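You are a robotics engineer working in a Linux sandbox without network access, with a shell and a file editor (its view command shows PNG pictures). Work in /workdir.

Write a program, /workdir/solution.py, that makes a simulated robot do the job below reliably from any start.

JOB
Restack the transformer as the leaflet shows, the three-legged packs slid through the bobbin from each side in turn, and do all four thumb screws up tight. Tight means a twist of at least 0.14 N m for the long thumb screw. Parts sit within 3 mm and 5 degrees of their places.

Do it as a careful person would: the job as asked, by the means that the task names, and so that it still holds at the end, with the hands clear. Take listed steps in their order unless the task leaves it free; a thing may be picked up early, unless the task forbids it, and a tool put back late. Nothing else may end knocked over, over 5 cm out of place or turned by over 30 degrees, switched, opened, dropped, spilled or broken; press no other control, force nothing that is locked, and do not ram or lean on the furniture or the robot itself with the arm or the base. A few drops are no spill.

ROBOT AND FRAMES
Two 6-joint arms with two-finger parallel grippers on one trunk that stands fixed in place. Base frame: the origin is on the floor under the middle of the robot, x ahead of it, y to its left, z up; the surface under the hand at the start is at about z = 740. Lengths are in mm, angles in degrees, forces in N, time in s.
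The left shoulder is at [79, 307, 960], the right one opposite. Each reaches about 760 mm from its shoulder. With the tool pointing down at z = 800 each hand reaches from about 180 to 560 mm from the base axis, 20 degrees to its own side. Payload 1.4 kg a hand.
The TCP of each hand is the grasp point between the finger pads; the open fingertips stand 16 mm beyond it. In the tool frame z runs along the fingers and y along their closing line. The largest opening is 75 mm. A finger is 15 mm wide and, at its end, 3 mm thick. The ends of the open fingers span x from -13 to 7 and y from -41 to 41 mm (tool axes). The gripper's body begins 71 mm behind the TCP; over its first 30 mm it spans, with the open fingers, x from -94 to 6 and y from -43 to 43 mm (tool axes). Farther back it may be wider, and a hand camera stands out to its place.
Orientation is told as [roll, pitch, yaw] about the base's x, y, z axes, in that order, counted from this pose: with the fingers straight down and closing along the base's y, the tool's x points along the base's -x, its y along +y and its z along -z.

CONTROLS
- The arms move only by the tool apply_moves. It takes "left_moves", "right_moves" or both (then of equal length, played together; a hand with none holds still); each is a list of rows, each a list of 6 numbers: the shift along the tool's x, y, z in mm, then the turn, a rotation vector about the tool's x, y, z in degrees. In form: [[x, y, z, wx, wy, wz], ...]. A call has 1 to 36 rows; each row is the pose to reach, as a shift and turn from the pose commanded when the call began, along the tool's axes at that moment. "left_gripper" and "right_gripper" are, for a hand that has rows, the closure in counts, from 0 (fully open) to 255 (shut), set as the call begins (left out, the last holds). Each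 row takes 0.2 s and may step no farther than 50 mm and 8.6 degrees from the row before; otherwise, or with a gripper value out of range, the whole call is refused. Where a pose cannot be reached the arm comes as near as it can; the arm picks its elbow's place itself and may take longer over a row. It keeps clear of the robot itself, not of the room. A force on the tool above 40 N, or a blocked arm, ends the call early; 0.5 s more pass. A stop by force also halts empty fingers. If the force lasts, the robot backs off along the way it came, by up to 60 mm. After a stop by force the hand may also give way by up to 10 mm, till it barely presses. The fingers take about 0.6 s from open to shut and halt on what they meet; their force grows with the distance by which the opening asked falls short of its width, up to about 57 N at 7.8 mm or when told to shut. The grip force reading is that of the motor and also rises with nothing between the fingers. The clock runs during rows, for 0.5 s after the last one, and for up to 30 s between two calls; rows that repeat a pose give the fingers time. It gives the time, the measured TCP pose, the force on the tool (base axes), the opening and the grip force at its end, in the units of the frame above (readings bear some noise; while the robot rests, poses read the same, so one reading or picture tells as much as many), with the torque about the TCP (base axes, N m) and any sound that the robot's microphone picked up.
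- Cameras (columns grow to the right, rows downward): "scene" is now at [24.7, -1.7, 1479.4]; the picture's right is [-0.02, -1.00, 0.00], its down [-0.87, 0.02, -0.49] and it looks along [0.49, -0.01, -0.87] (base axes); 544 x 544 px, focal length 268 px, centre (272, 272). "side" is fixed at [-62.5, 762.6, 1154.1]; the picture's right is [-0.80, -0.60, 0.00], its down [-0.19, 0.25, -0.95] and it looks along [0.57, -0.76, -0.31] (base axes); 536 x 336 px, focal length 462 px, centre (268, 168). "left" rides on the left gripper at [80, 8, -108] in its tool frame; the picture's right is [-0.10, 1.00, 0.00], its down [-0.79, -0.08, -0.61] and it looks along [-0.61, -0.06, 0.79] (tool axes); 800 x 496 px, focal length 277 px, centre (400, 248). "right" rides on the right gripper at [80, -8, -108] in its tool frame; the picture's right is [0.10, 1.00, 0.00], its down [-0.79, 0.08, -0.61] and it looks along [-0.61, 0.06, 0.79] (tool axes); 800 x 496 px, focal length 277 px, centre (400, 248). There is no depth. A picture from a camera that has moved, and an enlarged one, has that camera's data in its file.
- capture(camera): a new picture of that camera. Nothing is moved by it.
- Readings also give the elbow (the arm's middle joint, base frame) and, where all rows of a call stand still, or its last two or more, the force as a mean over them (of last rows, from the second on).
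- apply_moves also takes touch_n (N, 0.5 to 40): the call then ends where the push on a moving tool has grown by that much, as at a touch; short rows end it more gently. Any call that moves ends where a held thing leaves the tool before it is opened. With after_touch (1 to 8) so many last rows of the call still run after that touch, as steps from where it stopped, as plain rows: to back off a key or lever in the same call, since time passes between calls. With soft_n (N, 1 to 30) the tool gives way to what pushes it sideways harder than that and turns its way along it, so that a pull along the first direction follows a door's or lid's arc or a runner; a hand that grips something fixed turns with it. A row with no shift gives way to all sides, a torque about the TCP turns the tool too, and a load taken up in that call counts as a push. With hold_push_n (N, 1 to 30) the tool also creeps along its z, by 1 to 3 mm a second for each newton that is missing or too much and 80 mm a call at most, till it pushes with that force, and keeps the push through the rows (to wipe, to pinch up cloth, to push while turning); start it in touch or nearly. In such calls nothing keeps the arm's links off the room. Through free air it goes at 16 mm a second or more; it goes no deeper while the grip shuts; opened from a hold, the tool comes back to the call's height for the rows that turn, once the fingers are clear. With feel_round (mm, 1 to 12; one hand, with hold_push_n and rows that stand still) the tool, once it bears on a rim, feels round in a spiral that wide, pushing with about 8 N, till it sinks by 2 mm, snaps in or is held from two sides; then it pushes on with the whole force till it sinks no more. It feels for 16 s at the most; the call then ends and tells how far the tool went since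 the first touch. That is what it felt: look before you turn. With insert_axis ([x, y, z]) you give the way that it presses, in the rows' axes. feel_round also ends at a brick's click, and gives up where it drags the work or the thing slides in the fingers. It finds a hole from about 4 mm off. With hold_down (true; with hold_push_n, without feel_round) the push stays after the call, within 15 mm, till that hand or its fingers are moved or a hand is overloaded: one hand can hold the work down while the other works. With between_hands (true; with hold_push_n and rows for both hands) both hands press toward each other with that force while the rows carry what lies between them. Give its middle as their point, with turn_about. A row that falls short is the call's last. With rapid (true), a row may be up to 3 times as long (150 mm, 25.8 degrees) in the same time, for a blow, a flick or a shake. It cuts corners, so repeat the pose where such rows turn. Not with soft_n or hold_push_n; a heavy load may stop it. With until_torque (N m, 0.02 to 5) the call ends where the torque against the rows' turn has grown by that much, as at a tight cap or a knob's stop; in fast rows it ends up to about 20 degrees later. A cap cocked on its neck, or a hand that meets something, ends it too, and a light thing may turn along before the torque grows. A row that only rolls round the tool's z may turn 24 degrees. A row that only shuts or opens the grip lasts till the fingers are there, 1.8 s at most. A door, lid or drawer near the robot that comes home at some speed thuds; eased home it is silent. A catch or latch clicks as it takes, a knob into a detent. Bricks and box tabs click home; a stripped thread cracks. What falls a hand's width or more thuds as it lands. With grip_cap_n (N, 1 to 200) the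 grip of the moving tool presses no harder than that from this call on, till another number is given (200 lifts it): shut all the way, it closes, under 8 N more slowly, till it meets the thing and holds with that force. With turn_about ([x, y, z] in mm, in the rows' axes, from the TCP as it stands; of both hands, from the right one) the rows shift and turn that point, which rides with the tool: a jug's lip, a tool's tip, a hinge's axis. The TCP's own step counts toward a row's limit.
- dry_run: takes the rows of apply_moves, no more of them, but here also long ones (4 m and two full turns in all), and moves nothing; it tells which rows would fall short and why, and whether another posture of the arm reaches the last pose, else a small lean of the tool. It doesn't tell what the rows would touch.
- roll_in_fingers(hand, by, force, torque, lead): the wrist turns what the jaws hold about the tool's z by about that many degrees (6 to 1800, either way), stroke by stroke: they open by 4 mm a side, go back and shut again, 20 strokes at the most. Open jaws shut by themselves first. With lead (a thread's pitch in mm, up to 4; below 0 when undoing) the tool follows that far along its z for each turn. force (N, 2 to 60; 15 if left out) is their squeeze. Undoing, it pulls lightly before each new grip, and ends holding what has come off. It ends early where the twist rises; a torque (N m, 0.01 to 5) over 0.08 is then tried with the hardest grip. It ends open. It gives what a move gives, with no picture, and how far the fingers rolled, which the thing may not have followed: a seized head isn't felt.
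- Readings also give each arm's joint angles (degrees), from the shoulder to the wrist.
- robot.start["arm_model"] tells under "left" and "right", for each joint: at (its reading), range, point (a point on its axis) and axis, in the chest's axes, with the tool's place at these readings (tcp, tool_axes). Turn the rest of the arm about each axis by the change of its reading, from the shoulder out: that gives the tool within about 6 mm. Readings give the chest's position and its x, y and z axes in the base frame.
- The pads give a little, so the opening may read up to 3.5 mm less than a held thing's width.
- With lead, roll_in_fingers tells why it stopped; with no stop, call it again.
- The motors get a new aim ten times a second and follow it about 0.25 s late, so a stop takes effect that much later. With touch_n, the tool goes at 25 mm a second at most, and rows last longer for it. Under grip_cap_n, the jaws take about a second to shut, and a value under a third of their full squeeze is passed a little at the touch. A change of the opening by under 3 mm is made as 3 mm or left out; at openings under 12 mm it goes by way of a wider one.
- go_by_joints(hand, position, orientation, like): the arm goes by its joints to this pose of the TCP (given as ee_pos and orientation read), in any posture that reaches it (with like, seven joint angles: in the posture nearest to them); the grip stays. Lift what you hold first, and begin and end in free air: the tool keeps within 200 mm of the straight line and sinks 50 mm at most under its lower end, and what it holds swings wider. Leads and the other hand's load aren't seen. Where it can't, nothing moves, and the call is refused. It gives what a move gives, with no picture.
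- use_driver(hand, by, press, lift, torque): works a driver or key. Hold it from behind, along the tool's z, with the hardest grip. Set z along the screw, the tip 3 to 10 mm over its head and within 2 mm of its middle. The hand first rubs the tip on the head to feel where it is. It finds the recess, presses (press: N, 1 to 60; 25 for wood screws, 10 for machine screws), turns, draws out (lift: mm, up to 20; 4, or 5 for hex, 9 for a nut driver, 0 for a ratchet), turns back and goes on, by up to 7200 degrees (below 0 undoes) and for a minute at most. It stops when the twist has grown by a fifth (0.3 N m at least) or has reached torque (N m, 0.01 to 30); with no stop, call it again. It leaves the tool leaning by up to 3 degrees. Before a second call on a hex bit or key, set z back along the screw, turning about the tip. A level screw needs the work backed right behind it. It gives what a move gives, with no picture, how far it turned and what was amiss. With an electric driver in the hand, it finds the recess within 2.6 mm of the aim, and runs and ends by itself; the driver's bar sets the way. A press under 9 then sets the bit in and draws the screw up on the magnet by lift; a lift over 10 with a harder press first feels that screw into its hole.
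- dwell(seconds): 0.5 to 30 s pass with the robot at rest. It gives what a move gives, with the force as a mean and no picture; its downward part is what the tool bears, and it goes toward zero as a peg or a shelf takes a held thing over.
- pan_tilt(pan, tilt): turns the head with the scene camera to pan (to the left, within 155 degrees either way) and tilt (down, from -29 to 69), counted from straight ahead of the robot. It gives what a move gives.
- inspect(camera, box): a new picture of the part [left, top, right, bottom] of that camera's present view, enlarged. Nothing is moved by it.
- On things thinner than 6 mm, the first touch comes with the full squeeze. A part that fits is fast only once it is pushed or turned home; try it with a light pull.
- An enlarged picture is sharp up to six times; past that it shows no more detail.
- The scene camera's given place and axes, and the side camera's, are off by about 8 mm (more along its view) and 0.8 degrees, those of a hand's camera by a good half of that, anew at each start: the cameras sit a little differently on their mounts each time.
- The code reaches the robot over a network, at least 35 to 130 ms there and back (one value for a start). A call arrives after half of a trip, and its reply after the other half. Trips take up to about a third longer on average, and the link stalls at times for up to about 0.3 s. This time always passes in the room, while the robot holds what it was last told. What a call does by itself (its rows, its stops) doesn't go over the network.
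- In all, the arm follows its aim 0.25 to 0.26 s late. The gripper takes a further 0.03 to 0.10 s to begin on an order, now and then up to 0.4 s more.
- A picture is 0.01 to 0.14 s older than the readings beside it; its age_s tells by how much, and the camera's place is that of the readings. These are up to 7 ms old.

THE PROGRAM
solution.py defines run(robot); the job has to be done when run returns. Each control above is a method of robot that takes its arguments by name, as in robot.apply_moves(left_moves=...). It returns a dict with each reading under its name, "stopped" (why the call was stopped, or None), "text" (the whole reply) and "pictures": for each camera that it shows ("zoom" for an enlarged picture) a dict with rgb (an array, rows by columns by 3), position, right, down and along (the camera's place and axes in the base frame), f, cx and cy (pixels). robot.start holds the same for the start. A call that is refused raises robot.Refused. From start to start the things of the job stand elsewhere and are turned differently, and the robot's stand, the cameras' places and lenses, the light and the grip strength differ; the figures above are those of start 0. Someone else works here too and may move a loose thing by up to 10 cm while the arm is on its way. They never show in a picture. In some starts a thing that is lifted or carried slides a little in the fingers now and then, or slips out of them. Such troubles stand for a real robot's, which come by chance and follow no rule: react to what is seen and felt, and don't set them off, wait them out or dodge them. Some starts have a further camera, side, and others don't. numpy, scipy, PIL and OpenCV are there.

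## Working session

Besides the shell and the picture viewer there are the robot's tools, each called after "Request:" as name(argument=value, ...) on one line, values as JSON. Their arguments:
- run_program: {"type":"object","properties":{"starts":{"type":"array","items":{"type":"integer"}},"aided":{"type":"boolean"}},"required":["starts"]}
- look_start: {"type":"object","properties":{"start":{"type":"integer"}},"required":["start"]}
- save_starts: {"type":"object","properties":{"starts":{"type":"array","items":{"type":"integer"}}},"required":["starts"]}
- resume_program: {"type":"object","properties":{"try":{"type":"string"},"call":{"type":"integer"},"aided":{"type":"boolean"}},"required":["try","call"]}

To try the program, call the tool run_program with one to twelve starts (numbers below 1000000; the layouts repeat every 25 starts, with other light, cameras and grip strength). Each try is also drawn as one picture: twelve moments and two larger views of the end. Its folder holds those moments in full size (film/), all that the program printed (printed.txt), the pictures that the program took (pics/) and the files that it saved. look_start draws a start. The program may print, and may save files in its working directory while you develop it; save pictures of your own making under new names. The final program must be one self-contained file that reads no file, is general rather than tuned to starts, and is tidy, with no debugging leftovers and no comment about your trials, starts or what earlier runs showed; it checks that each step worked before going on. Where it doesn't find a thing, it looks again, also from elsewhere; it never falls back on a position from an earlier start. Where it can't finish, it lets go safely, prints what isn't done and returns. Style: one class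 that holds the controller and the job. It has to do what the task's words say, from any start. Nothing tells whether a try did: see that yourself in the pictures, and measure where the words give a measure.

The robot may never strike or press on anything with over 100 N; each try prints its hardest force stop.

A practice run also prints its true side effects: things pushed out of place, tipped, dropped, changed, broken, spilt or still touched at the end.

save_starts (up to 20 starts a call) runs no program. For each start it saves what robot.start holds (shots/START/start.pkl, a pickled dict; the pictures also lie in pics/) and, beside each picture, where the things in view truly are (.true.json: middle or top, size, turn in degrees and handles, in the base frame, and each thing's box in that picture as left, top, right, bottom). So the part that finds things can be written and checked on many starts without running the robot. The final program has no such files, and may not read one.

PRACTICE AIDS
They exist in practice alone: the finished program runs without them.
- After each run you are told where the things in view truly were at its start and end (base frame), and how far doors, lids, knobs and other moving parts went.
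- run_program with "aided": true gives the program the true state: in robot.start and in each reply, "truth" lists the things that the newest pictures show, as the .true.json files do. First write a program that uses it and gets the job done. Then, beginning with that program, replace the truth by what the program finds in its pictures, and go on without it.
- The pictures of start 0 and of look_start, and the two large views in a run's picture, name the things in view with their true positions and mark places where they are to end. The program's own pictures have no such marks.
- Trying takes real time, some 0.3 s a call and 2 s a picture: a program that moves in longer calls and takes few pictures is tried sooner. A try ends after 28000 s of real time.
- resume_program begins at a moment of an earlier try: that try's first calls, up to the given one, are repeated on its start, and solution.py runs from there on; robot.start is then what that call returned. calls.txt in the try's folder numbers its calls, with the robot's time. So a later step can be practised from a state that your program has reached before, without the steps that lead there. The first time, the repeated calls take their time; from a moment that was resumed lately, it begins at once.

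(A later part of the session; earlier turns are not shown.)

Request:
run_program(starts=[0,1,8,10,13,15,16,18,19,21,23,24], aided=true)

```text
start 0: the program ran to its end; ended at 281 s after 120 calls; force stops 0; side effects: none; picture: runs/044_start0/film.png
truly, at the start (base frame, mm): wound bobbin middle [403.0, 68.0, 779.0], turned -15.0 degrees; straight core pack middle [415.0, 285.0, 763.0], turned -90.0 degrees; three-legged core pack middle [415.0, -135.0, 763.0], turned -90.0 degrees; straight core pack middle [415.0, -225.0, 763.0], turned -90.0 degrees; three-legged core pack middle [415.0, 195.0, 763.0], turned 90.0 degrees; straight core pack middle [520.0, 285.0, 763.0], turned -90.0 degrees; three-legged core pack middle [520.0, -135.0, 763.0], turned -90.0 degrees; straight core pack middle [520.0, -225.0, 763.0], turned -90.0 degrees; three-legged core pack middle [520.0, 195.0, 763.0], turned 90.0 degrees; clamp bracket middle [506.0, -349.0, 759.0], turned -158.0 degrees; clamp bracket middle [526.0, 440.0, 754.0], turned 172.0 degrees; long thumb screw middle [669.0, -81.0, 753.0], turned 0.0 degrees; long thumb screw middle [645.0, -159.0, 758.0], turned -40.0 degrees; long thumb screw middle [659.0, -13.0, 754.0], turned -26.0 degrees; long thumb screw middle [588.0, -223.0, 758.0], turned -163.0 degrees; transformer parts board middle [500.0, 30.0, 766.0], turned -90.0 degrees
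truly, at the end (base frame, mm): wound bobbin middle [403.0, 68.0, 779.0], turned -15.0 degrees; straight core pack middle [415.0, 285.0, 763.0], turned -90.0 degrees; three-legged core pack middle [415.0, -136.0, 763.0], turned -89.0 degrees; straight core pack middle [415.0, -225.0, 763.0], turned -90.0 degrees; three-legged core pack middle [415.0, 196.0, 763.0], turned 90.0 degrees; straight core pack middle [520.0, 285.0, 763.0], turned -90.0 degrees; three-legged core pack middle [520.0, -135.0, 763.0], turned -90.0 degrees; straight core pack middle [520.0, -225.0, 763.0], turned -90.0 degrees; three-legged core pack middle [520.0, 196.0, 763.0], turned 90.0 degrees; clamp bracket middle [506.0, -349.0, 759.0], turned -158.0 degrees; clamp bracket middle [526.0, 440.0, 754.0], turned 172.0 degrees; long thumb screw middle [401.0, -322.0, 758.0], turned -124.0 degrees; long thumb screw middle [645.0, -159.0, 758.0], turned -40.0 degrees; long thumb screw middle [397.0, 9.0, 758.0], turned 124.0 degrees; long thumb screw middle [403.0, -85.0, 758.0], turned -56.0 degrees; khaki work shorts middle [478.0, -694.0, 775.0], its own corners (two of the hem, then the upper outer ends) [[465.0, -742.0, 741.0], [586.0, -734.0, 741.0], [595.0, -626.0, 744.0], [447.0, -602.0, 743.0]], the middle of its top edge [551.0, -673.0, 741.0], 17% lying open

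start 1: the program ran to its end; ended at 279 s after 102 calls; force stops 0; side effects: none; picture: runs/044_start1/film.png
truly, at the start (base frame, mm): wound bobbin middle [261.0, 6.0, 779.0], turned 18.0 degrees; straight core pack middle [315.0, 185.0, 763.0], turned -90.0 degrees; three-legged core pack middle [315.0, -235.0, 763.0], turned -90.0 degrees; straight core pack middle [315.0, -325.0, 763.0], turned -90.0 degrees; three-legged core pack middle [315.0, 96.0, 763.0], turned 90.0 degrees; straight core pack middle [420.0, 185.0, 763.0], turned -90.0 degrees; three-legged core pack middle [420.0, -235.0, 763.0], turned -90.0 degrees; straight core pack middle [420.0, -325.0, 763.0], turned -90.0 degrees; three-legged core pack middle [420.0, 96.0, 763.0], turned 90.0 degrees; clamp bracket middle [252.0, -395.0, 759.0], turned -18.0 degrees; clamp bracket middle [435.0, 294.0, 759.0], turned 74.0 degrees; long thumb screw middle [429.0, -290.0, 758.0], turned -109.0 degrees; long thumb screw middle [595.0, -59.0, 746.0], turned 42.0 degrees; long thumb screw middle [312.0, -383.0, 758.0], turned -119.0 degrees; long thumb screw middle [496.0, -344.0, 758.0], turned -141.0 degrees; transformer foot middle [410.0, -70.0, 763.0], turned -90.0 degrees
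truly, at the end (base frame, mm): wound bobbin middle [261.0, 6.0, 779.0], turned 18.0 degrees; straight core pack middle [315.0, 185.0, 763.0], turned -90.0 degrees; three-legged core pack middle [315.0, -235.0, 763.0], turned -90.0 degrees; straight core pack middle [315.0, -325.0, 763.0], turned -90.0 degrees; three-legged core pack middle [315.0, 96.0, 763.0], turned 90.0 degrees; straight core pack middle [420.0, 185.0, 763.0], turned -90.0 degrees; three-legged core pack middle [420.0, -235.0, 763.0], turned -90.0 degrees; straight core pack middle [420.0, -325.0, 763.0], turned -90.0 degrees; three-legged core pack middle [420.0, 96.0, 763.0], turned 90.0 degrees; clamp bracket middle [253.0, -395.0, 759.0], turned -18.0 degrees; clamp bracket middle [435.0, 294.0, 759.0], turned 74.0 degrees; long thumb screw middle [313.0, -48.0, 758.0], turned -3.0 degrees; long thumb screw middle [509.0, 20.0, 758.0], turned -178.0 degrees; long thumb screw middle [312.0, -383.0, 758.0], turned -119.0 degrees; long thumb screw middle [286.0, -167.0, 758.0], turned -37.0 degrees; transformer foot middle [410.0, -70.0, 763.0], turned -90.0 degrees

start 8: the program ran to its end; ended at 419 s after 147 calls; force stops 0; side effects: none; picture: runs/044_start8/film.png
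truly, at the start (base frame, mm): wound bobbin middle [492.0, 157.0, 779.0], turned -8.0 degrees; straight core pack middle [315.0, 285.0, 763.0], turned -90.0 degrees; three-legged core pack middle [315.0, -135.0, 763.0], turned -90.0 degrees; straight core pack middle [315.0, -225.0, 763.0], turned -90.0 degrees; three-legged core pack middle [315.0, 195.0, 763.0], turned 90.0 degrees; straight core pack middle [420.0, 285.0, 763.0], turned -90.0 degrees; three-legged core pack middle [420.0, -135.0, 763.0], turned -90.0 degrees; straight core pack middle [420.0, -225.0, 763.0], turned -90.0 degrees; three-legged core pack middle [420.0, 195.0, 763.0], turned 90.0 degrees; clamp bracket middle [455.0, -380.0, 747.0], turned 81.0 degrees; clamp bracket middle [388.0, 393.0, 759.0], turned 154.0 degrees; long thumb screw middle [543.0, 26.0, 763.0], turned -36.0 degrees; long thumb screw middle [556.0, -268.0, 754.0], turned -114.0 degrees; long thumb screw middle [494.0, -170.0, 758.0], turned 140.0 degrees; transformer parts board middle [400.0, 30.0, 766.0], turned -90.0 degrees; transformer foot middle [410.0, 30.0, 763.0], turned -90.0 degrees
truly, at the end (base frame, mm): wound bobbin middle [492.0, 157.0, 779.0], turned -8.0 degrees; straight core pack middle [315.0, 285.0, 763.0], turned -90.0 degrees; three-legged core pack middle [315.0, -135.0, 763.0], turned -90.0 degrees; straight core pack middle [315.0, -225.0, 763.0], turned -90.0 degrees; three-legged core pack middle [315.0, 196.0, 763.0], turned 90.0 degrees; straight core pack middle [420.0, 285.0, 763.0], turned -90.0 degrees; three-legged core pack middle [420.0, -135.0, 763.0], turned -90.0 degrees; straight core pack middle [420.0, -225.0, 763.0], turned -90.0 degrees; three-legged core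 pack middle [420.0, 196.0, 763.0], turned 90.0 degrees; clamp bracket middle [455.0, -380.0, 747.0], turned 81.0 degrees; clamp bracket middle [388.0, 393.0, 759.0], turned 154.0 degrees; long thumb screw middle [508.0, 270.0, 758.0], turned 173.0 degrees; long thumb screw middle [288.0, 32.0, 758.0], turned -38.0 degrees; long thumb screw middle [287.0, -70.0, 758.0], turned -57.0 degrees; long thumb screw middle [289.0, 95.0, 758.0], turned -57.0 degrees; transformer foot middle [410.0, 30.0, 763.0], turned -90.0 degrees

start 10: the program ran to its end; ended at 297 s after 117 calls; force stops 0; side effects: none; picture: runs/044_start10/film.png
truly, at the start (base frame, mm): wound bobbin middle [507.0, -50.0, 779.0], turned -167.0 degrees; straight core pack middle [315.0, 185.0, 763.0], turned -90.0 degrees; three-legged core pack middle [315.0, -235.0, 763.0], turned -90.0 degrees; straight core pack middle [315.0, -325.0, 763.0], turned -90.0 degrees; three-legged core pack middle [315.0, 95.0, 763.0], turned 90.0 degrees; straight core pack middle [420.0, 185.0, 763.0], turned -90.0 degrees; three-legged core pack middle [420.0, -235.0, 763.0], turned -90.0 degrees; straight core pack middle [420.0, -325.0, 763.0], turned -90.0 degrees; three-legged core pack middle [420.0, 95.0, 763.0], turned 90.0 degrees; clamp bracket middle [410.0, -427.0, 759.0], turned 100.0 degrees; clamp bracket middle [310.0, 349.0, 747.0], turned -82.0 degrees; long thumb screw middle [564.0, 5.0, 753.0], turned -28.0 degrees; long thumb screw middle [527.0, -384.0, 758.0], turned 99.0 degrees; long thumb screw middle [499.0, -287.0, 761.0], turned 56.0 degrees; long thumb screw middle [490.0, -262.0, 758.0], turned 18.0 degrees; transformer parts board middle [400.0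, -70.0, 766.0], turned -90.0 degrees
truly, at the end (base frame, mm): wound bobbin middle [507.0, -50.0, 779.0], turned -168.0 degrees; straight core pack middle [315.0, 185.0, 763.0], turned -90.0 degrees; three-legged core pack middle [315.0, -235.0, 763.0], turned -90.0 degrees; straight core pack middle [315.0, -325.0, 763.0], turned -90.0 degrees; three-legged core pack middle [315.0, 96.0, 763.0], turned 90.0 degrees; straight core pack middle [420.0, 185.0, 763.0], turned -90.0 degrees; three-legged core pack middle [420.0, -235.0, 763.0], turned -90.0 degrees; straight core pack middle [420.0, -325.0, 763.0], turned -90.0 degrees; three-legged core pack middle [420.0, 96.0, 763.0], turned 90.0 degrees; clamp bracket middle [410.0, -427.0, 759.0], turned 100.0 degrees; clamp bracket middle [310.0, 349.0, 747.0], turned -82.0 degrees; long thumb screw middle [287.0, -120.0, 758.0], turned 177.0 degrees; long thumb screw middle [285.0, -20.0, 758.0], turned 177.0 degrees; long thumb screw middle [499.0, -287.0, 761.0], turned 57.0 degrees; long thumb screw middle [490.0, -262.0, 758.0], turned 18.0 degrees; towel middle [423.0, 650.0, 760.0], its own corners [[353.0, 692.0, 741.0], [311.0, 598.0, 756.0], [568.0, 609.0, 741.0], [519.0, 738.0, 741.0]], 28% lying open

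start 13: the program ran to its end; ended at 291 s after 109 calls; force stops 0; side effects: none; picture: runs/044_start13/film.png
truly, at the start (base frame, mm): wound bobbin middle [407.0, 172.0, 779.0], turned -5.0 degrees; straight core pack middle [415.0, 335.0, 763.0], turned -90.0 degrees; three-legged core pack middle [415.0, -85.0, 763.0], turned -90.0 degrees; straight core pack middle [415.0, -175.0, 763.0], turned -90.0 degrees; three-legged core pack middle [415.0, 245.0, 763.0], turned 90.0 degrees; straight core pack middle [520.0, 335.0, 763.0], turned -90.0 degrees; three-legged core pack middle [520.0, -85.0, 763.0], turned -90.0 degrees; straight core pack middle [520.0, -175.0, 763.0], turned -90.0 degrees; three-legged core pack middle [520.0, 245.0, 763.0], turned 90.0 degrees; clamp bracket middle [590.0, -334.0, 747.0], turned 95.0 degrees; clamp bracket middle [443.0, 393.0, 759.0], turned -2.0 degrees; long thumb screw middle [579.0, -142.0, 758.0], turned -5.0 degrees; long thumb screw middle [443.0, -136.0, 758.0], turned -117.0 degrees; long thumb screw middle [667.0, -44.0, 758.0], turned 19.0 degrees; transformer foot middle [510.0, 80.0, 763.0], turned -90.0 degrees; transformer parts board middle [500.0, 80.0, 766.0], turned -90.0 degrees
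truly, at the end (base frame, mm): wound bobbin middle [407.0, 172.0, 779.0], turned -5.0 degrees; straight core pack middle [415.0, 335.0, 763.0], turned -90.0 degrees; three-legged core pack middle [415.0, -85.0, 763.0], turned -90.0 degrees; straight core pack middle [415.0, -175.0, 763.0], turned -90.0 degrees; three-legged core pack middle [415.0, 246.0, 763.0], turned 90.0 degrees; straight core pack middle [520.0, 335.0, 763.0], turned -90.0 degrees; three-legged core pack middle [520.0, -85.0, 763.0], turned -90.0 degrees; straight core pack middle [520.0, -175.0, 763.0], turned -90.0 degrees; three-legged core pack middle [520.0, 246.0, 763.0], turned 90.0 degrees; clamp bracket middle [424.0, -23.0, 759.0], turned 31.0 degrees; clamp bracket middle [443.0, 393.0, 759.0], turned -2.0 degrees; long thumb screw middle [387.0, -224.0, 758.0], turned 26.0 degrees; long thumb screw middle [672.0, -145.0, 753.0], turned -9.0 degrees; long thumb screw middle [361.0, 97.0, 757.0], turned -123.0 degrees; long thumb screw middle [667.0, -44.0, 758.0], turned 19.0 degrees; khaki work shorts middle [478.0, -644.0, 775.0], its own corners (two of the hem, then the upper outer ends) [[465.0, -692.0, 741.0], [586.0, -684.0, 741.0], [595.0, -576.0, 744.0], [447.0, -552.0, 743.0]], the middle of its top edge [551.0, -623.0, 741.0], 17% lying open

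start 15: the program ran to its end; ended at 226 s after 103 calls; force stops 0; side effects: none; picture: runs/044_start15/film.png
truly, at the start (base frame, mm): wound bobbin middle [208.0, -47.0, 779.0], turned 125.0 degrees; straight core pack middle [265.0, 235.0, 763.0], turned -90.0 degrees; three-legged core pack middle [265.0, -185.0, 763.0], turned -90.0 degrees; straight core pack middle [265.0, -275.0, 763.0], turned -90.0 degrees; three-legged core pack middle [265.0, 145.0, 763.0], turned 90.0 degrees; straight core pack middle [370.0, 235.0, 763.0], turned -90.0 degrees; three-legged core pack middle [370.0, -185.0, 763.0], turned -90.0 degrees; straight core pack middle [370.0, -275.0, 763.0], turned -90.0 degrees; three-legged core pack middle [370.0, 145.0, 763.0], turned 90.0 degrees; clamp bracket middle [467.0, -377.0, 759.0], turned -15.0 degrees; clamp bracket middle [388.0, 364.0, 759.0], turned -107.0 degrees; long thumb screw middle [232.0, -241.0, 758.0], turned -101.0 degrees; long thumb screw middle [209.0, -313.0, 757.0], turned -174.0 degrees; long thumb screw middle [197.0, -267.0, 754.0], turned -164.0 degrees; long thumb screw middle [541.0, -245.0, 746.0], turned 152.0 degrees; transformer foot middle [360.0, -20.0, 763.0], turned -90.0 degrees
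truly, at the end (base frame, mm): wound bobbin middle [208.0, -47.0, 779.0], turned 125.0 degrees; straight core pack middle [265.0, 235.0, 763.0], turned -90.0 degrees; three-legged core pack middle [265.0, -185.0, 763.0], turned -90.0 degrees; straight core pack middle [265.0, -275.0, 763.0], turned -90.0 degrees; three-legged core pack middle [265.0, 146.0, 763.0], turned 90.0 degrees; straight core pack middle [370.0, 235.0, 763.0], turned -90.0 degrees; three-legged core pack middle [370.0, -185.0, 763.0], turned -90.0 degrees; straight core pack middle [370.0, -275.0, 763.0], turned -90.0 degrees; three-legged core pack middle [370.0, 146.0, 763.0], turned 90.0 degrees; clamp bracket middle [467.0, -377.0, 759.0], turned -15.0 degrees; clamp bracket middle [388.0, 364.0, 759.0], turned -107.0 degrees; long thumb screw middle [265.0, 31.0, 758.0], turned -124.0 degrees; long thumb screw middle [209.0, -314.0, 757.0], turned -122.0 degrees; long thumb screw middle [473.0, -89.0, 758.0], turned -141.0 degrees; long thumb screw middle [451.0, 60.0, 758.0], turned 145.0 degrees; khaki work shorts middle [328.0, -744.0, 775.0], its own corners (two of the hem, then the upper outer ends) [[315.0, -792.0, 741.0], [436.0, -784.0, 741.0], [445.0, -676.0, 744.0], [297.0, -652.0, 743.0]], the middle of its top edge [401.0, -723.0, 741.0], 17% lying open

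start 16: the program ran to its end; ended at 228 s after 97 calls; force stops 0; side effects: none; picture: runs/044_start16/film.png
truly, at the start (base frame, mm): wound bobbin middle [407.0, 2.0, 779.0], turned 170.0 degrees; straight core pack middle [415.0, 235.0, 763.0], turned -90.0 degrees; three-legged core pack middle [415.0, -185.0, 763.0], turned -90.0 degrees; straight core pack middle [415.0, -275.0, 763.0], turned -90.0 degrees; three-legged core pack middle [415.0, 145.0, 763.0], turned 90.0 degrees; straight core pack middle [520.0, 235.0, 763.0], turned -90.0 degrees; three-legged core pack middle [520.0, -185.0, 763.0], turned -90.0 degrees; straight core pack middle [520.0, -275.0, 763.0], turned -90.0 degrees; three-legged core pack middle [520.0, 145.0, 763.0], turned 90.0 degrees; clamp bracket middle [610.0, -403.0, 759.0], turned 163.0 degrees; clamp bracket middle [431.0, 381.0, 754.0], turned 66.0 degrees; long thumb screw middle [585.0, -309.0, 758.0], turned 139.0 degrees; long thumb screw middle [376.0, -330.0, 758.0], turned -144.0 degrees; long thumb screw middle [652.0, 1.0, 755.0], turned -29.0 degrees; transformer parts board middle [500.0, -20.0, 766.0], turned -90.0 degrees; transformer foot middle [510.0, -20.0, 763.0], turned -90.0 degrees
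truly, at the end (base frame, mm): wound bobbin middle [408.0, 2.0, 779.0], turned 167.0 degrees; straight core pack middle [415.0, 235.0, 763.0], turned -90.0 degrees; three-legged core pack middle [415.0, -186.0, 763.0], turned -90.0 degrees; straight core pack middle [415.0, -275.0, 763.0], turned -90.0 degrees; three-legged core pack middle [415.0, 145.0, 763.0], turned 90.0 degrees; straight core pack middle [520.0, 235.0, 763.0], turned -90.0 degrees; three-legged core pack middle [520.0, -186.0, 763.0], turned -90.0 degrees; straight core pack middle [520.0, -275.0, 763.0], turned -90.0 degrees; three-legged core pack middle [520.0, 145.0, 763.0], turned 90.0 degrees; clamp bracket middle [610.0, -403.0, 759.0], turned 163.0 degrees; clamp bracket middle [432.0, 382.0, 754.0], turned 66.0 degrees; long thumb screw middle [585.0, -309.0, 758.0], turned 139.0 degrees; long thumb screw middle [402.0, 46.0, 758.0], turned 157.0 degrees; long thumb screw middle [376.0, -330.0, 758.0], turned -144.0 degrees; long thumb screw middle [399.0, -101.0, 758.0], turned -124.0 degrees; transformer foot middle [510.0, -20.0, 763.0], turned -90.0 degrees

start 18: the program ran to its end; ended at 407 s after 173 calls; force stops 0; side effects: none; picture: runs/044_start18/film.png
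truly, at the start (base frame, mm): wound bobbin middle [565.0, 300.0, 779.0], turned -90.0 degrees; straight core pack middle [365.0, 385.0, 763.0], turned -90.0 degrees; three-legged core pack middle [365.0, -35.0, 763.0], turned -90.0 degrees; straight core pack middle [365.0, -125.0, 763.0], turned -90.0 degrees; three-legged core pack middle [365.0, 296.0, 763.0], turned 90.0 degrees; straight core pack middle [470.0, 385.0, 763.0], turned -90.0 degrees; three-legged core pack middle [470.0, -35.0, 763.0], turned -90.0 degrees; straight core pack middle [470.0, -125.0, 763.0], turned -90.0 degrees; three-legged core pack middle [470.0, 296.0, 763.0], turned 90.0 degrees; clamp bracket middle [474.0, -207.0, 759.0], turned 7.0 degrees; clamp bracket middle [357.0, 472.0, 759.0], turned -68.0 degrees; long thumb screw middle [606.0, 16.0, 754.0], turned 95.0 degrees; long thumb screw middle [619.0, 64.0, 746.0], turned -6.0 degrees; long thumb screw middle [519.0, -168.0, 758.0], turned -51.0 degrees; long thumb screw middle [421.0, -170.0, 758.0], turned 73.0 degrees; khaki work shorts middle [429.0, -594.0, 775.0], its own corners (two of the hem, then the upper outer ends) [[415.0, -642.0, 741.0], [536.0, -634.0, 741.0], [546.0, -526.0, 744.0], [397.0, -502.0, 743.0]], the middle of its top edge [501.0, -572.0, 741.0], 17% lying open
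truly, at the end (base frame, mm): wound bobbin middle [565.0, 300.0, 779.0], turned -90.0 degrees; straight core pack middle [365.0, 385.0, 763.0], turned -90.0 degrees; three-legged core pack middle [365.0, -35.0, 763.0], turned -90.0 degrees; straight core pack middle [365.0, -125.0, 763.0], turned -90.0 degrees; three-legged core pack middle [365.0, 296.0, 763.0], turned 90.0 degrees; straight core pack middle [470.0, 385.0, 763.0], turned -90.0 degrees; three-legged core pack middle [470.0, -35.0, 763.0], turned -90.0 degrees; straight core pack middle [470.0, -125.0, 763.0], turned -90.0 degrees; three-legged core pack middle [470.0, 296.0, 763.0], turned 90.0 degrees; clamp bracket middle [353.0, 53.0, 759.0], turned -30.0 degrees; clamp bracket middle [357.0, 472.0, 759.0], turned -68.0 degrees; long thumb screw middle [431.0, -213.0, 758.0], turned 146.0 degrees; long thumb screw middle [614.0, 63.0, 746.0], turned -10.0 degrees; long thumb screw middle [369.0, -225.0, 758.0], turned -56.0 degrees; long thumb screw middle [360.0, 166.0, 758.0], turned 125.0 degrees; khaki work shorts middle [429.0, -594.0, 775.0], its own corners (two of the hem, then the upper outer ends) [[415.0, -642.0, 741.0], [536.0, -634.0, 741.0], [546.0, -526.0, 744.0], [397.0, -502.0, 743.0]], the middle of its top edge [501.0, -572.0, 741.0], 17% lying open

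start 19: the program ran to its end; ended at 177 s after 73 calls; force stops 0; side effects: none; picture: runs/044_start19/film.png
truly, at the start (base frame, mm): wound bobbin middle [410.0, 3.0, 779.0], turned -159.0 degrees; straight core pack middle [415.0, 185.0, 763.0], turned -90.0 degrees; three-legged core pack middle [415.0, -235.0, 763.0], turned -90.0 degrees; straight core pack middle [415.0, -325.0, 763.0], turned -90.0 degrees; three-legged core pack middle [415.0, 95.0, 763.0], turned 90.0 degrees; straight core pack middle [520.0, 185.0, 763.0], turned -90.0 degrees; three-legged core pack middle [520.0, -235.0, 763.0], turned -90.0 degrees; straight core pack middle [520.0, -325.0, 763.0], turned -90.0 degrees; three-legged core pack middle [520.0, 95.0, 763.0], turned 90.0 degrees; clamp bracket middle [525.0, -438.0, 759.0], turned 175.0 degrees; clamp bracket middle [502.0, 312.0, 759.0], turned -146.0 degrees; long thumb screw middle [626.0, -63.0, 758.0], turned 13.0 degrees; long thumb screw middle [651.0, -37.0, 755.0], turned -116.0 degrees; long thumb screw middle [560.0, -299.0, 758.0], turned -98.0 degrees; long thumb screw middle [456.0, -361.0, 758.0], turned -76.0 degrees; transformer parts board middle [500.0, -70.0, 766.0], turned -90.0 degrees
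truly, at the end (base frame, mm): wound bobbin middle [410.0, 3.0, 779.0], turned -159.0 degrees; straight core pack middle [415.0, 185.0, 763.0], turned -90.0 degrees; three-legged core pack middle [415.0, -235.0, 763.0], turned -90.0 degrees; straight core pack middle [415.0, -325.0, 763.0], turned -90.0 degrees; three-legged core pack middle [415.0, 96.0, 763.0], turned 90.0 degrees; straight core pack middle [520.0, 185.0, 763.0], turned -90.0 degrees; three-legged core pack middle [520.0, -235.0, 763.0], turned -90.0 degrees; straight core pack middle [520.0, -325.0, 763.0], turned -90.0 degrees; three-legged core pack middle [520.0, 96.0, 763.0], turned 90.0 degrees; clamp bracket middle [525.0, -438.0, 759.0], turned 175.0 degrees; clamp bracket middle [502.0, 312.0, 759.0], turned -146.0 degrees; long thumb screw middle [371.0, -60.0, 758.0], turned 39.0 degrees; long thumb screw middle [372.0, 234.0, 758.0], turned -36.0 degrees; long thumb screw middle [560.0, -299.0, 758.0], turned -98.0 degrees; long thumb screw middle [456.0, -361.0, 758.0], turned -76.0 degrees; transformer foot middle [510.0, -70.0, 763.0], turned -90.0 degrees

start 21: the program ran to its end; ended at 267 s after 106 calls; force stops 0; side effects: none; picture: runs/044_start21/film.png
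truly, at the start (base frame, mm): wound bobbin middle [614.0, 93.0, 779.0], turned -3.0 degrees; straight core pack middle [415.0, 235.0, 763.0], turned -90.0 degrees; three-legged core pack middle [415.0, -185.0, 763.0], turned -90.0 degrees; straight core pack middle [415.0, -275.0, 763.0], turned -90.0 degrees; three-legged core pack middle [415.0, 146.0, 763.0], turned 90.0 degrees; straight core pack middle [520.0, 235.0, 763.0], turned -90.0 degrees; three-legged core pack middle [520.0, -185.0, 763.0], turned -90.0 degrees; straight core pack middle [520.0, -275.0, 763.0], turned -90.0 degrees; three-legged core pack middle [520.0, 146.0, 763.0], turned 90.0 degrees; clamp bracket middle [401.0, -361.0, 759.0], turned -18.0 degrees; clamp bracket middle [609.0, 279.0, 759.0], turned -9.0 degrees; long thumb screw middle [589.0, -222.0, 758.0], turned 33.0 degrees; long thumb screw middle [473.0, -319.0, 758.0], turned -152.0 degrees; long thumb screw middle [656.0, -292.0, 754.0], turned 27.0 degrees; long thumb screw middle [339.0, -248.0, 753.0], turned -179.0 degrees; transformer parts board middle [500.0, -20.0, 766.0], turned -90.0 degrees
truly, at the end (base frame, mm): wound bobbin middle [614.0, 93.0, 779.0], turned -3.0 degrees; straight core pack middle [415.0, 235.0, 763.0], turned -90.0 degrees; three-legged core pack middle [415.0, -185.0, 763.0], turned -90.0 degrees; straight core pack middle [415.0, -275.0, 763.0], turned -90.0 degrees; three-legged core pack middle [415.0, 146.0, 763.0], turned 90.0 degrees; straight core pack middle [520.0, 235.0, 763.0], turned -90.0 degrees; three-legged core pack middle [520.0, -185.0, 763.0], turned -90.0 degrees; straight core pack middle [520.0, -275.0, 763.0], turned -90.0 degrees; three-legged core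 pack middle [520.0, 146.0, 763.0], turned 90.0 degrees; clamp bracket middle [401.0, -361.0, 759.0], turned -18.0 degrees; clamp bracket middle [385.0, -48.0, 759.0], turned -60.0 degrees; long thumb screw middle [368.0, 33.0, 758.0], turned 160.0 degrees; long thumb screw middle [473.0, -319.0, 758.0], turned -152.0 degrees; long thumb screw middle [383.0, -85.0, 765.0], turned 16.0 degrees; long thumb screw middle [322.0, -249.0, 746.0], turned 14.0 degrees; transformer parts board middle [500.0, -20.0, 766.0], turned -90.0 degrees

start 23: the program ran to its end; ended at 637 s after 231 calls; force stops 0; side effects: none; picture: runs/044_start23/film.png
truly, at the start (base frame, mm): wound bobbin middle [411.0, 51.0, 779.0], turned 172.0 degrees; straight core pack middle [415.0, 285.0, 763.0], turned -90.0 degrees; three-legged core pack middle [415.0, -135.0, 763.0], turned -90.0 degrees; straight core pack middle [415.0, -225.0, 763.0], turned -90.0 degrees; three-legged core pack middle [415.0, 195.0, 763.0], turned 90.0 degrees; straight core pack middle [520.0, 285.0, 763.0], turned -90.0 degrees; three-legged core pack middle [520.0, -135.0, 763.0], turned -90.0 degrees; straight core pack middle [520.0, -225.0, 763.0], turned -90.0 degrees; three-legged core pack middle [520.0, 195.0, 763.0], turned 90.0 degrees; clamp bracket middle [394.0, -312.0, 759.0], turned -28.0 degrees; clamp bracket middle [444.0, 406.0, 759.0], turned -71.0 degrees; long thumb screw middle [625.0, 3.0, 758.0], turned 53.0 degrees; long thumb screw middle [658.0, 148.0, 753.0], turned 127.0 degrees; long thumb screw middle [584.0, -155.0, 758.0], turned 10.0 degrees; long thumb screw middle [669.0, -151.0, 758.0], turned -32.0 degrees; transformer foot middle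 [510.0, 30.0, 763.0], turned -90.0 degrees
truly, at the end (base frame, mm): wound bobbin middle [411.0, 51.0, 779.0], turned 172.0 degrees; straight core pack middle [415.0, 285.0, 763.0], turned -90.0 degrees; three-legged core pack middle [415.0, -136.0, 763.0], turned -90.0 degrees; straight core pack middle [415.0, -225.0, 763.0], turned -90.0 degrees; three-legged core pack middle [415.0, 195.0, 763.0], turned 90.0 degrees; straight core pack middle [520.0, 285.0, 763.0], turned -90.0 degrees; three-legged core pack middle [520.0, -136.0, 763.0], turned -90.0 degrees; straight core pack middle [520.0, -225.0, 763.0], turned -90.0 degrees; three-legged core pack middle [520.0, 195.0, 763.0], turned 90.0 degrees; clamp bracket middle [388.0, -29.0, 759.0], turned 30.0 degrees; clamp bracket middle [444.0, 406.0, 759.0], turned -71.0 degrees; long thumb screw middle [370.0, -273.0, 758.0], turned 57.0 degrees; long thumb screw middle [360.0, 117.0, 757.0], turned -100.0 degrees; long thumb screw middle [584.0, -155.0, 758.0], turned 10.0 degrees; long thumb screw middle [663.0, -159.0, 753.0], turned -111.0 degrees; transformer foot middle [510.0, 30.0, 763.0], turned -90.0 degrees
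    ~~~~~~~~~~~~~~~^^^^^^
  File "solution.py", line 1606, in search_for
    self.notice(self.picture(hand, points, 70), 10, [kind])
                ~~~~~~~~~~~~^^^^^^^^^^^^^^^^^^
  File "solution.py", line 1209, in picture
    reply = self.robot.inspect(camera=camera, box=[int(v) for v in np.r_[corner, corner + size]])
  File "solution.py", line 2473, in call
    raise Enough()
<run_path>.Enough

start 24: the program ran to its end; ended at 279 s after 126 calls; force stops 0; side effects: none; picture: runs/044_start24/film.png
truly, at the start (base frame, mm): wound bobbin middle [613.0, 61.0, 779.0], turned 154.0 degrees; straight core pack middle [415.0, 335.0, 763.0], turned -90.0 degrees; three-legged core pack middle [415.0, -85.0, 763.0], turned -90.0 degrees; straight core pack middle [415.0, -175.0, 763.0], turned -90.0 degrees; three-legged core pack middle [415.0, 245.0, 763.0], turned 90.0 degrees; straight core pack middle [520.0, 335.0, 763.0], turned -90.0 degrees; three-legged core pack middle [520.0, -85.0, 763.0], turned -90.0 degrees; straight core pack middle [520.0, -175.0, 763.0], turned -90.0 degrees; three-legged core pack middle [520.0, 245.0, 763.0], turned 90.0 degrees; clamp bracket middle [444.0, -328.0, 747.0], turned 103.0 degrees; clamp bracket middle [616.0, 380.0, 759.0], turned 125.0 degrees; long thumb screw middle [659.0, 171.0, 754.0], turned 1.0 degrees; long thumb screw middle [350.0, 50.0, 755.0], turned 133.0 degrees; long thumb screw middle [651.0, 94.0, 755.0], turned 107.0 degrees; long thumb screw middle [691.0, -124.0, 746.0], turned -146.0 degrees; transformer parts board middle [500.0, 80.0, 766.0], turned -90.0 degrees
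truly, at the end (base frame, mm): wound bobbin middle [613.0, 61.0, 779.0], turned 154.0 degrees; straight core pack middle [415.0, 335.0, 763.0], turned -90.0 degrees; three-legged core pack middle [415.0, -86.0, 763.0], turned -90.0 degrees; straight core pack middle [415.0, -175.0, 763.0], turned -90.0 degrees; three-legged core pack middle [415.0, 245.0, 763.0], turned 90.0 degrees; straight core pack middle [520.0, 335.0, 763.0], turned -90.0 degrees; three-legged core pack middle [520.0, -86.0, 763.0], turned -90.0 degrees; straight core pack middle [520.0, -175.0, 763.0], turned -90.0 degrees; three-legged core pack middle [520.0, 245.0, 763.0], turned 90.0 degrees; clamp bracket middle [398.0, 6.0, 759.0], turned 150.0 degrees; clamp bracket middle [616.0, 380.0, 759.0], turned 125.0 degrees; long thumb screw middle [357.0, 124.0, 756.0], turned 101.0 degrees; long thumb screw middle [350.0, 50.0, 755.0], turned 134.0 degrees; long thumb screw middle [389.0, 96.0, 758.0], turned 64.0 degrees; long thumb screw middle [361.0, -238.0, 757.0], turned -107.0 degrees; transformer foot middle [510.0, 80.0, 763.0], turned -90.0 degrees
```

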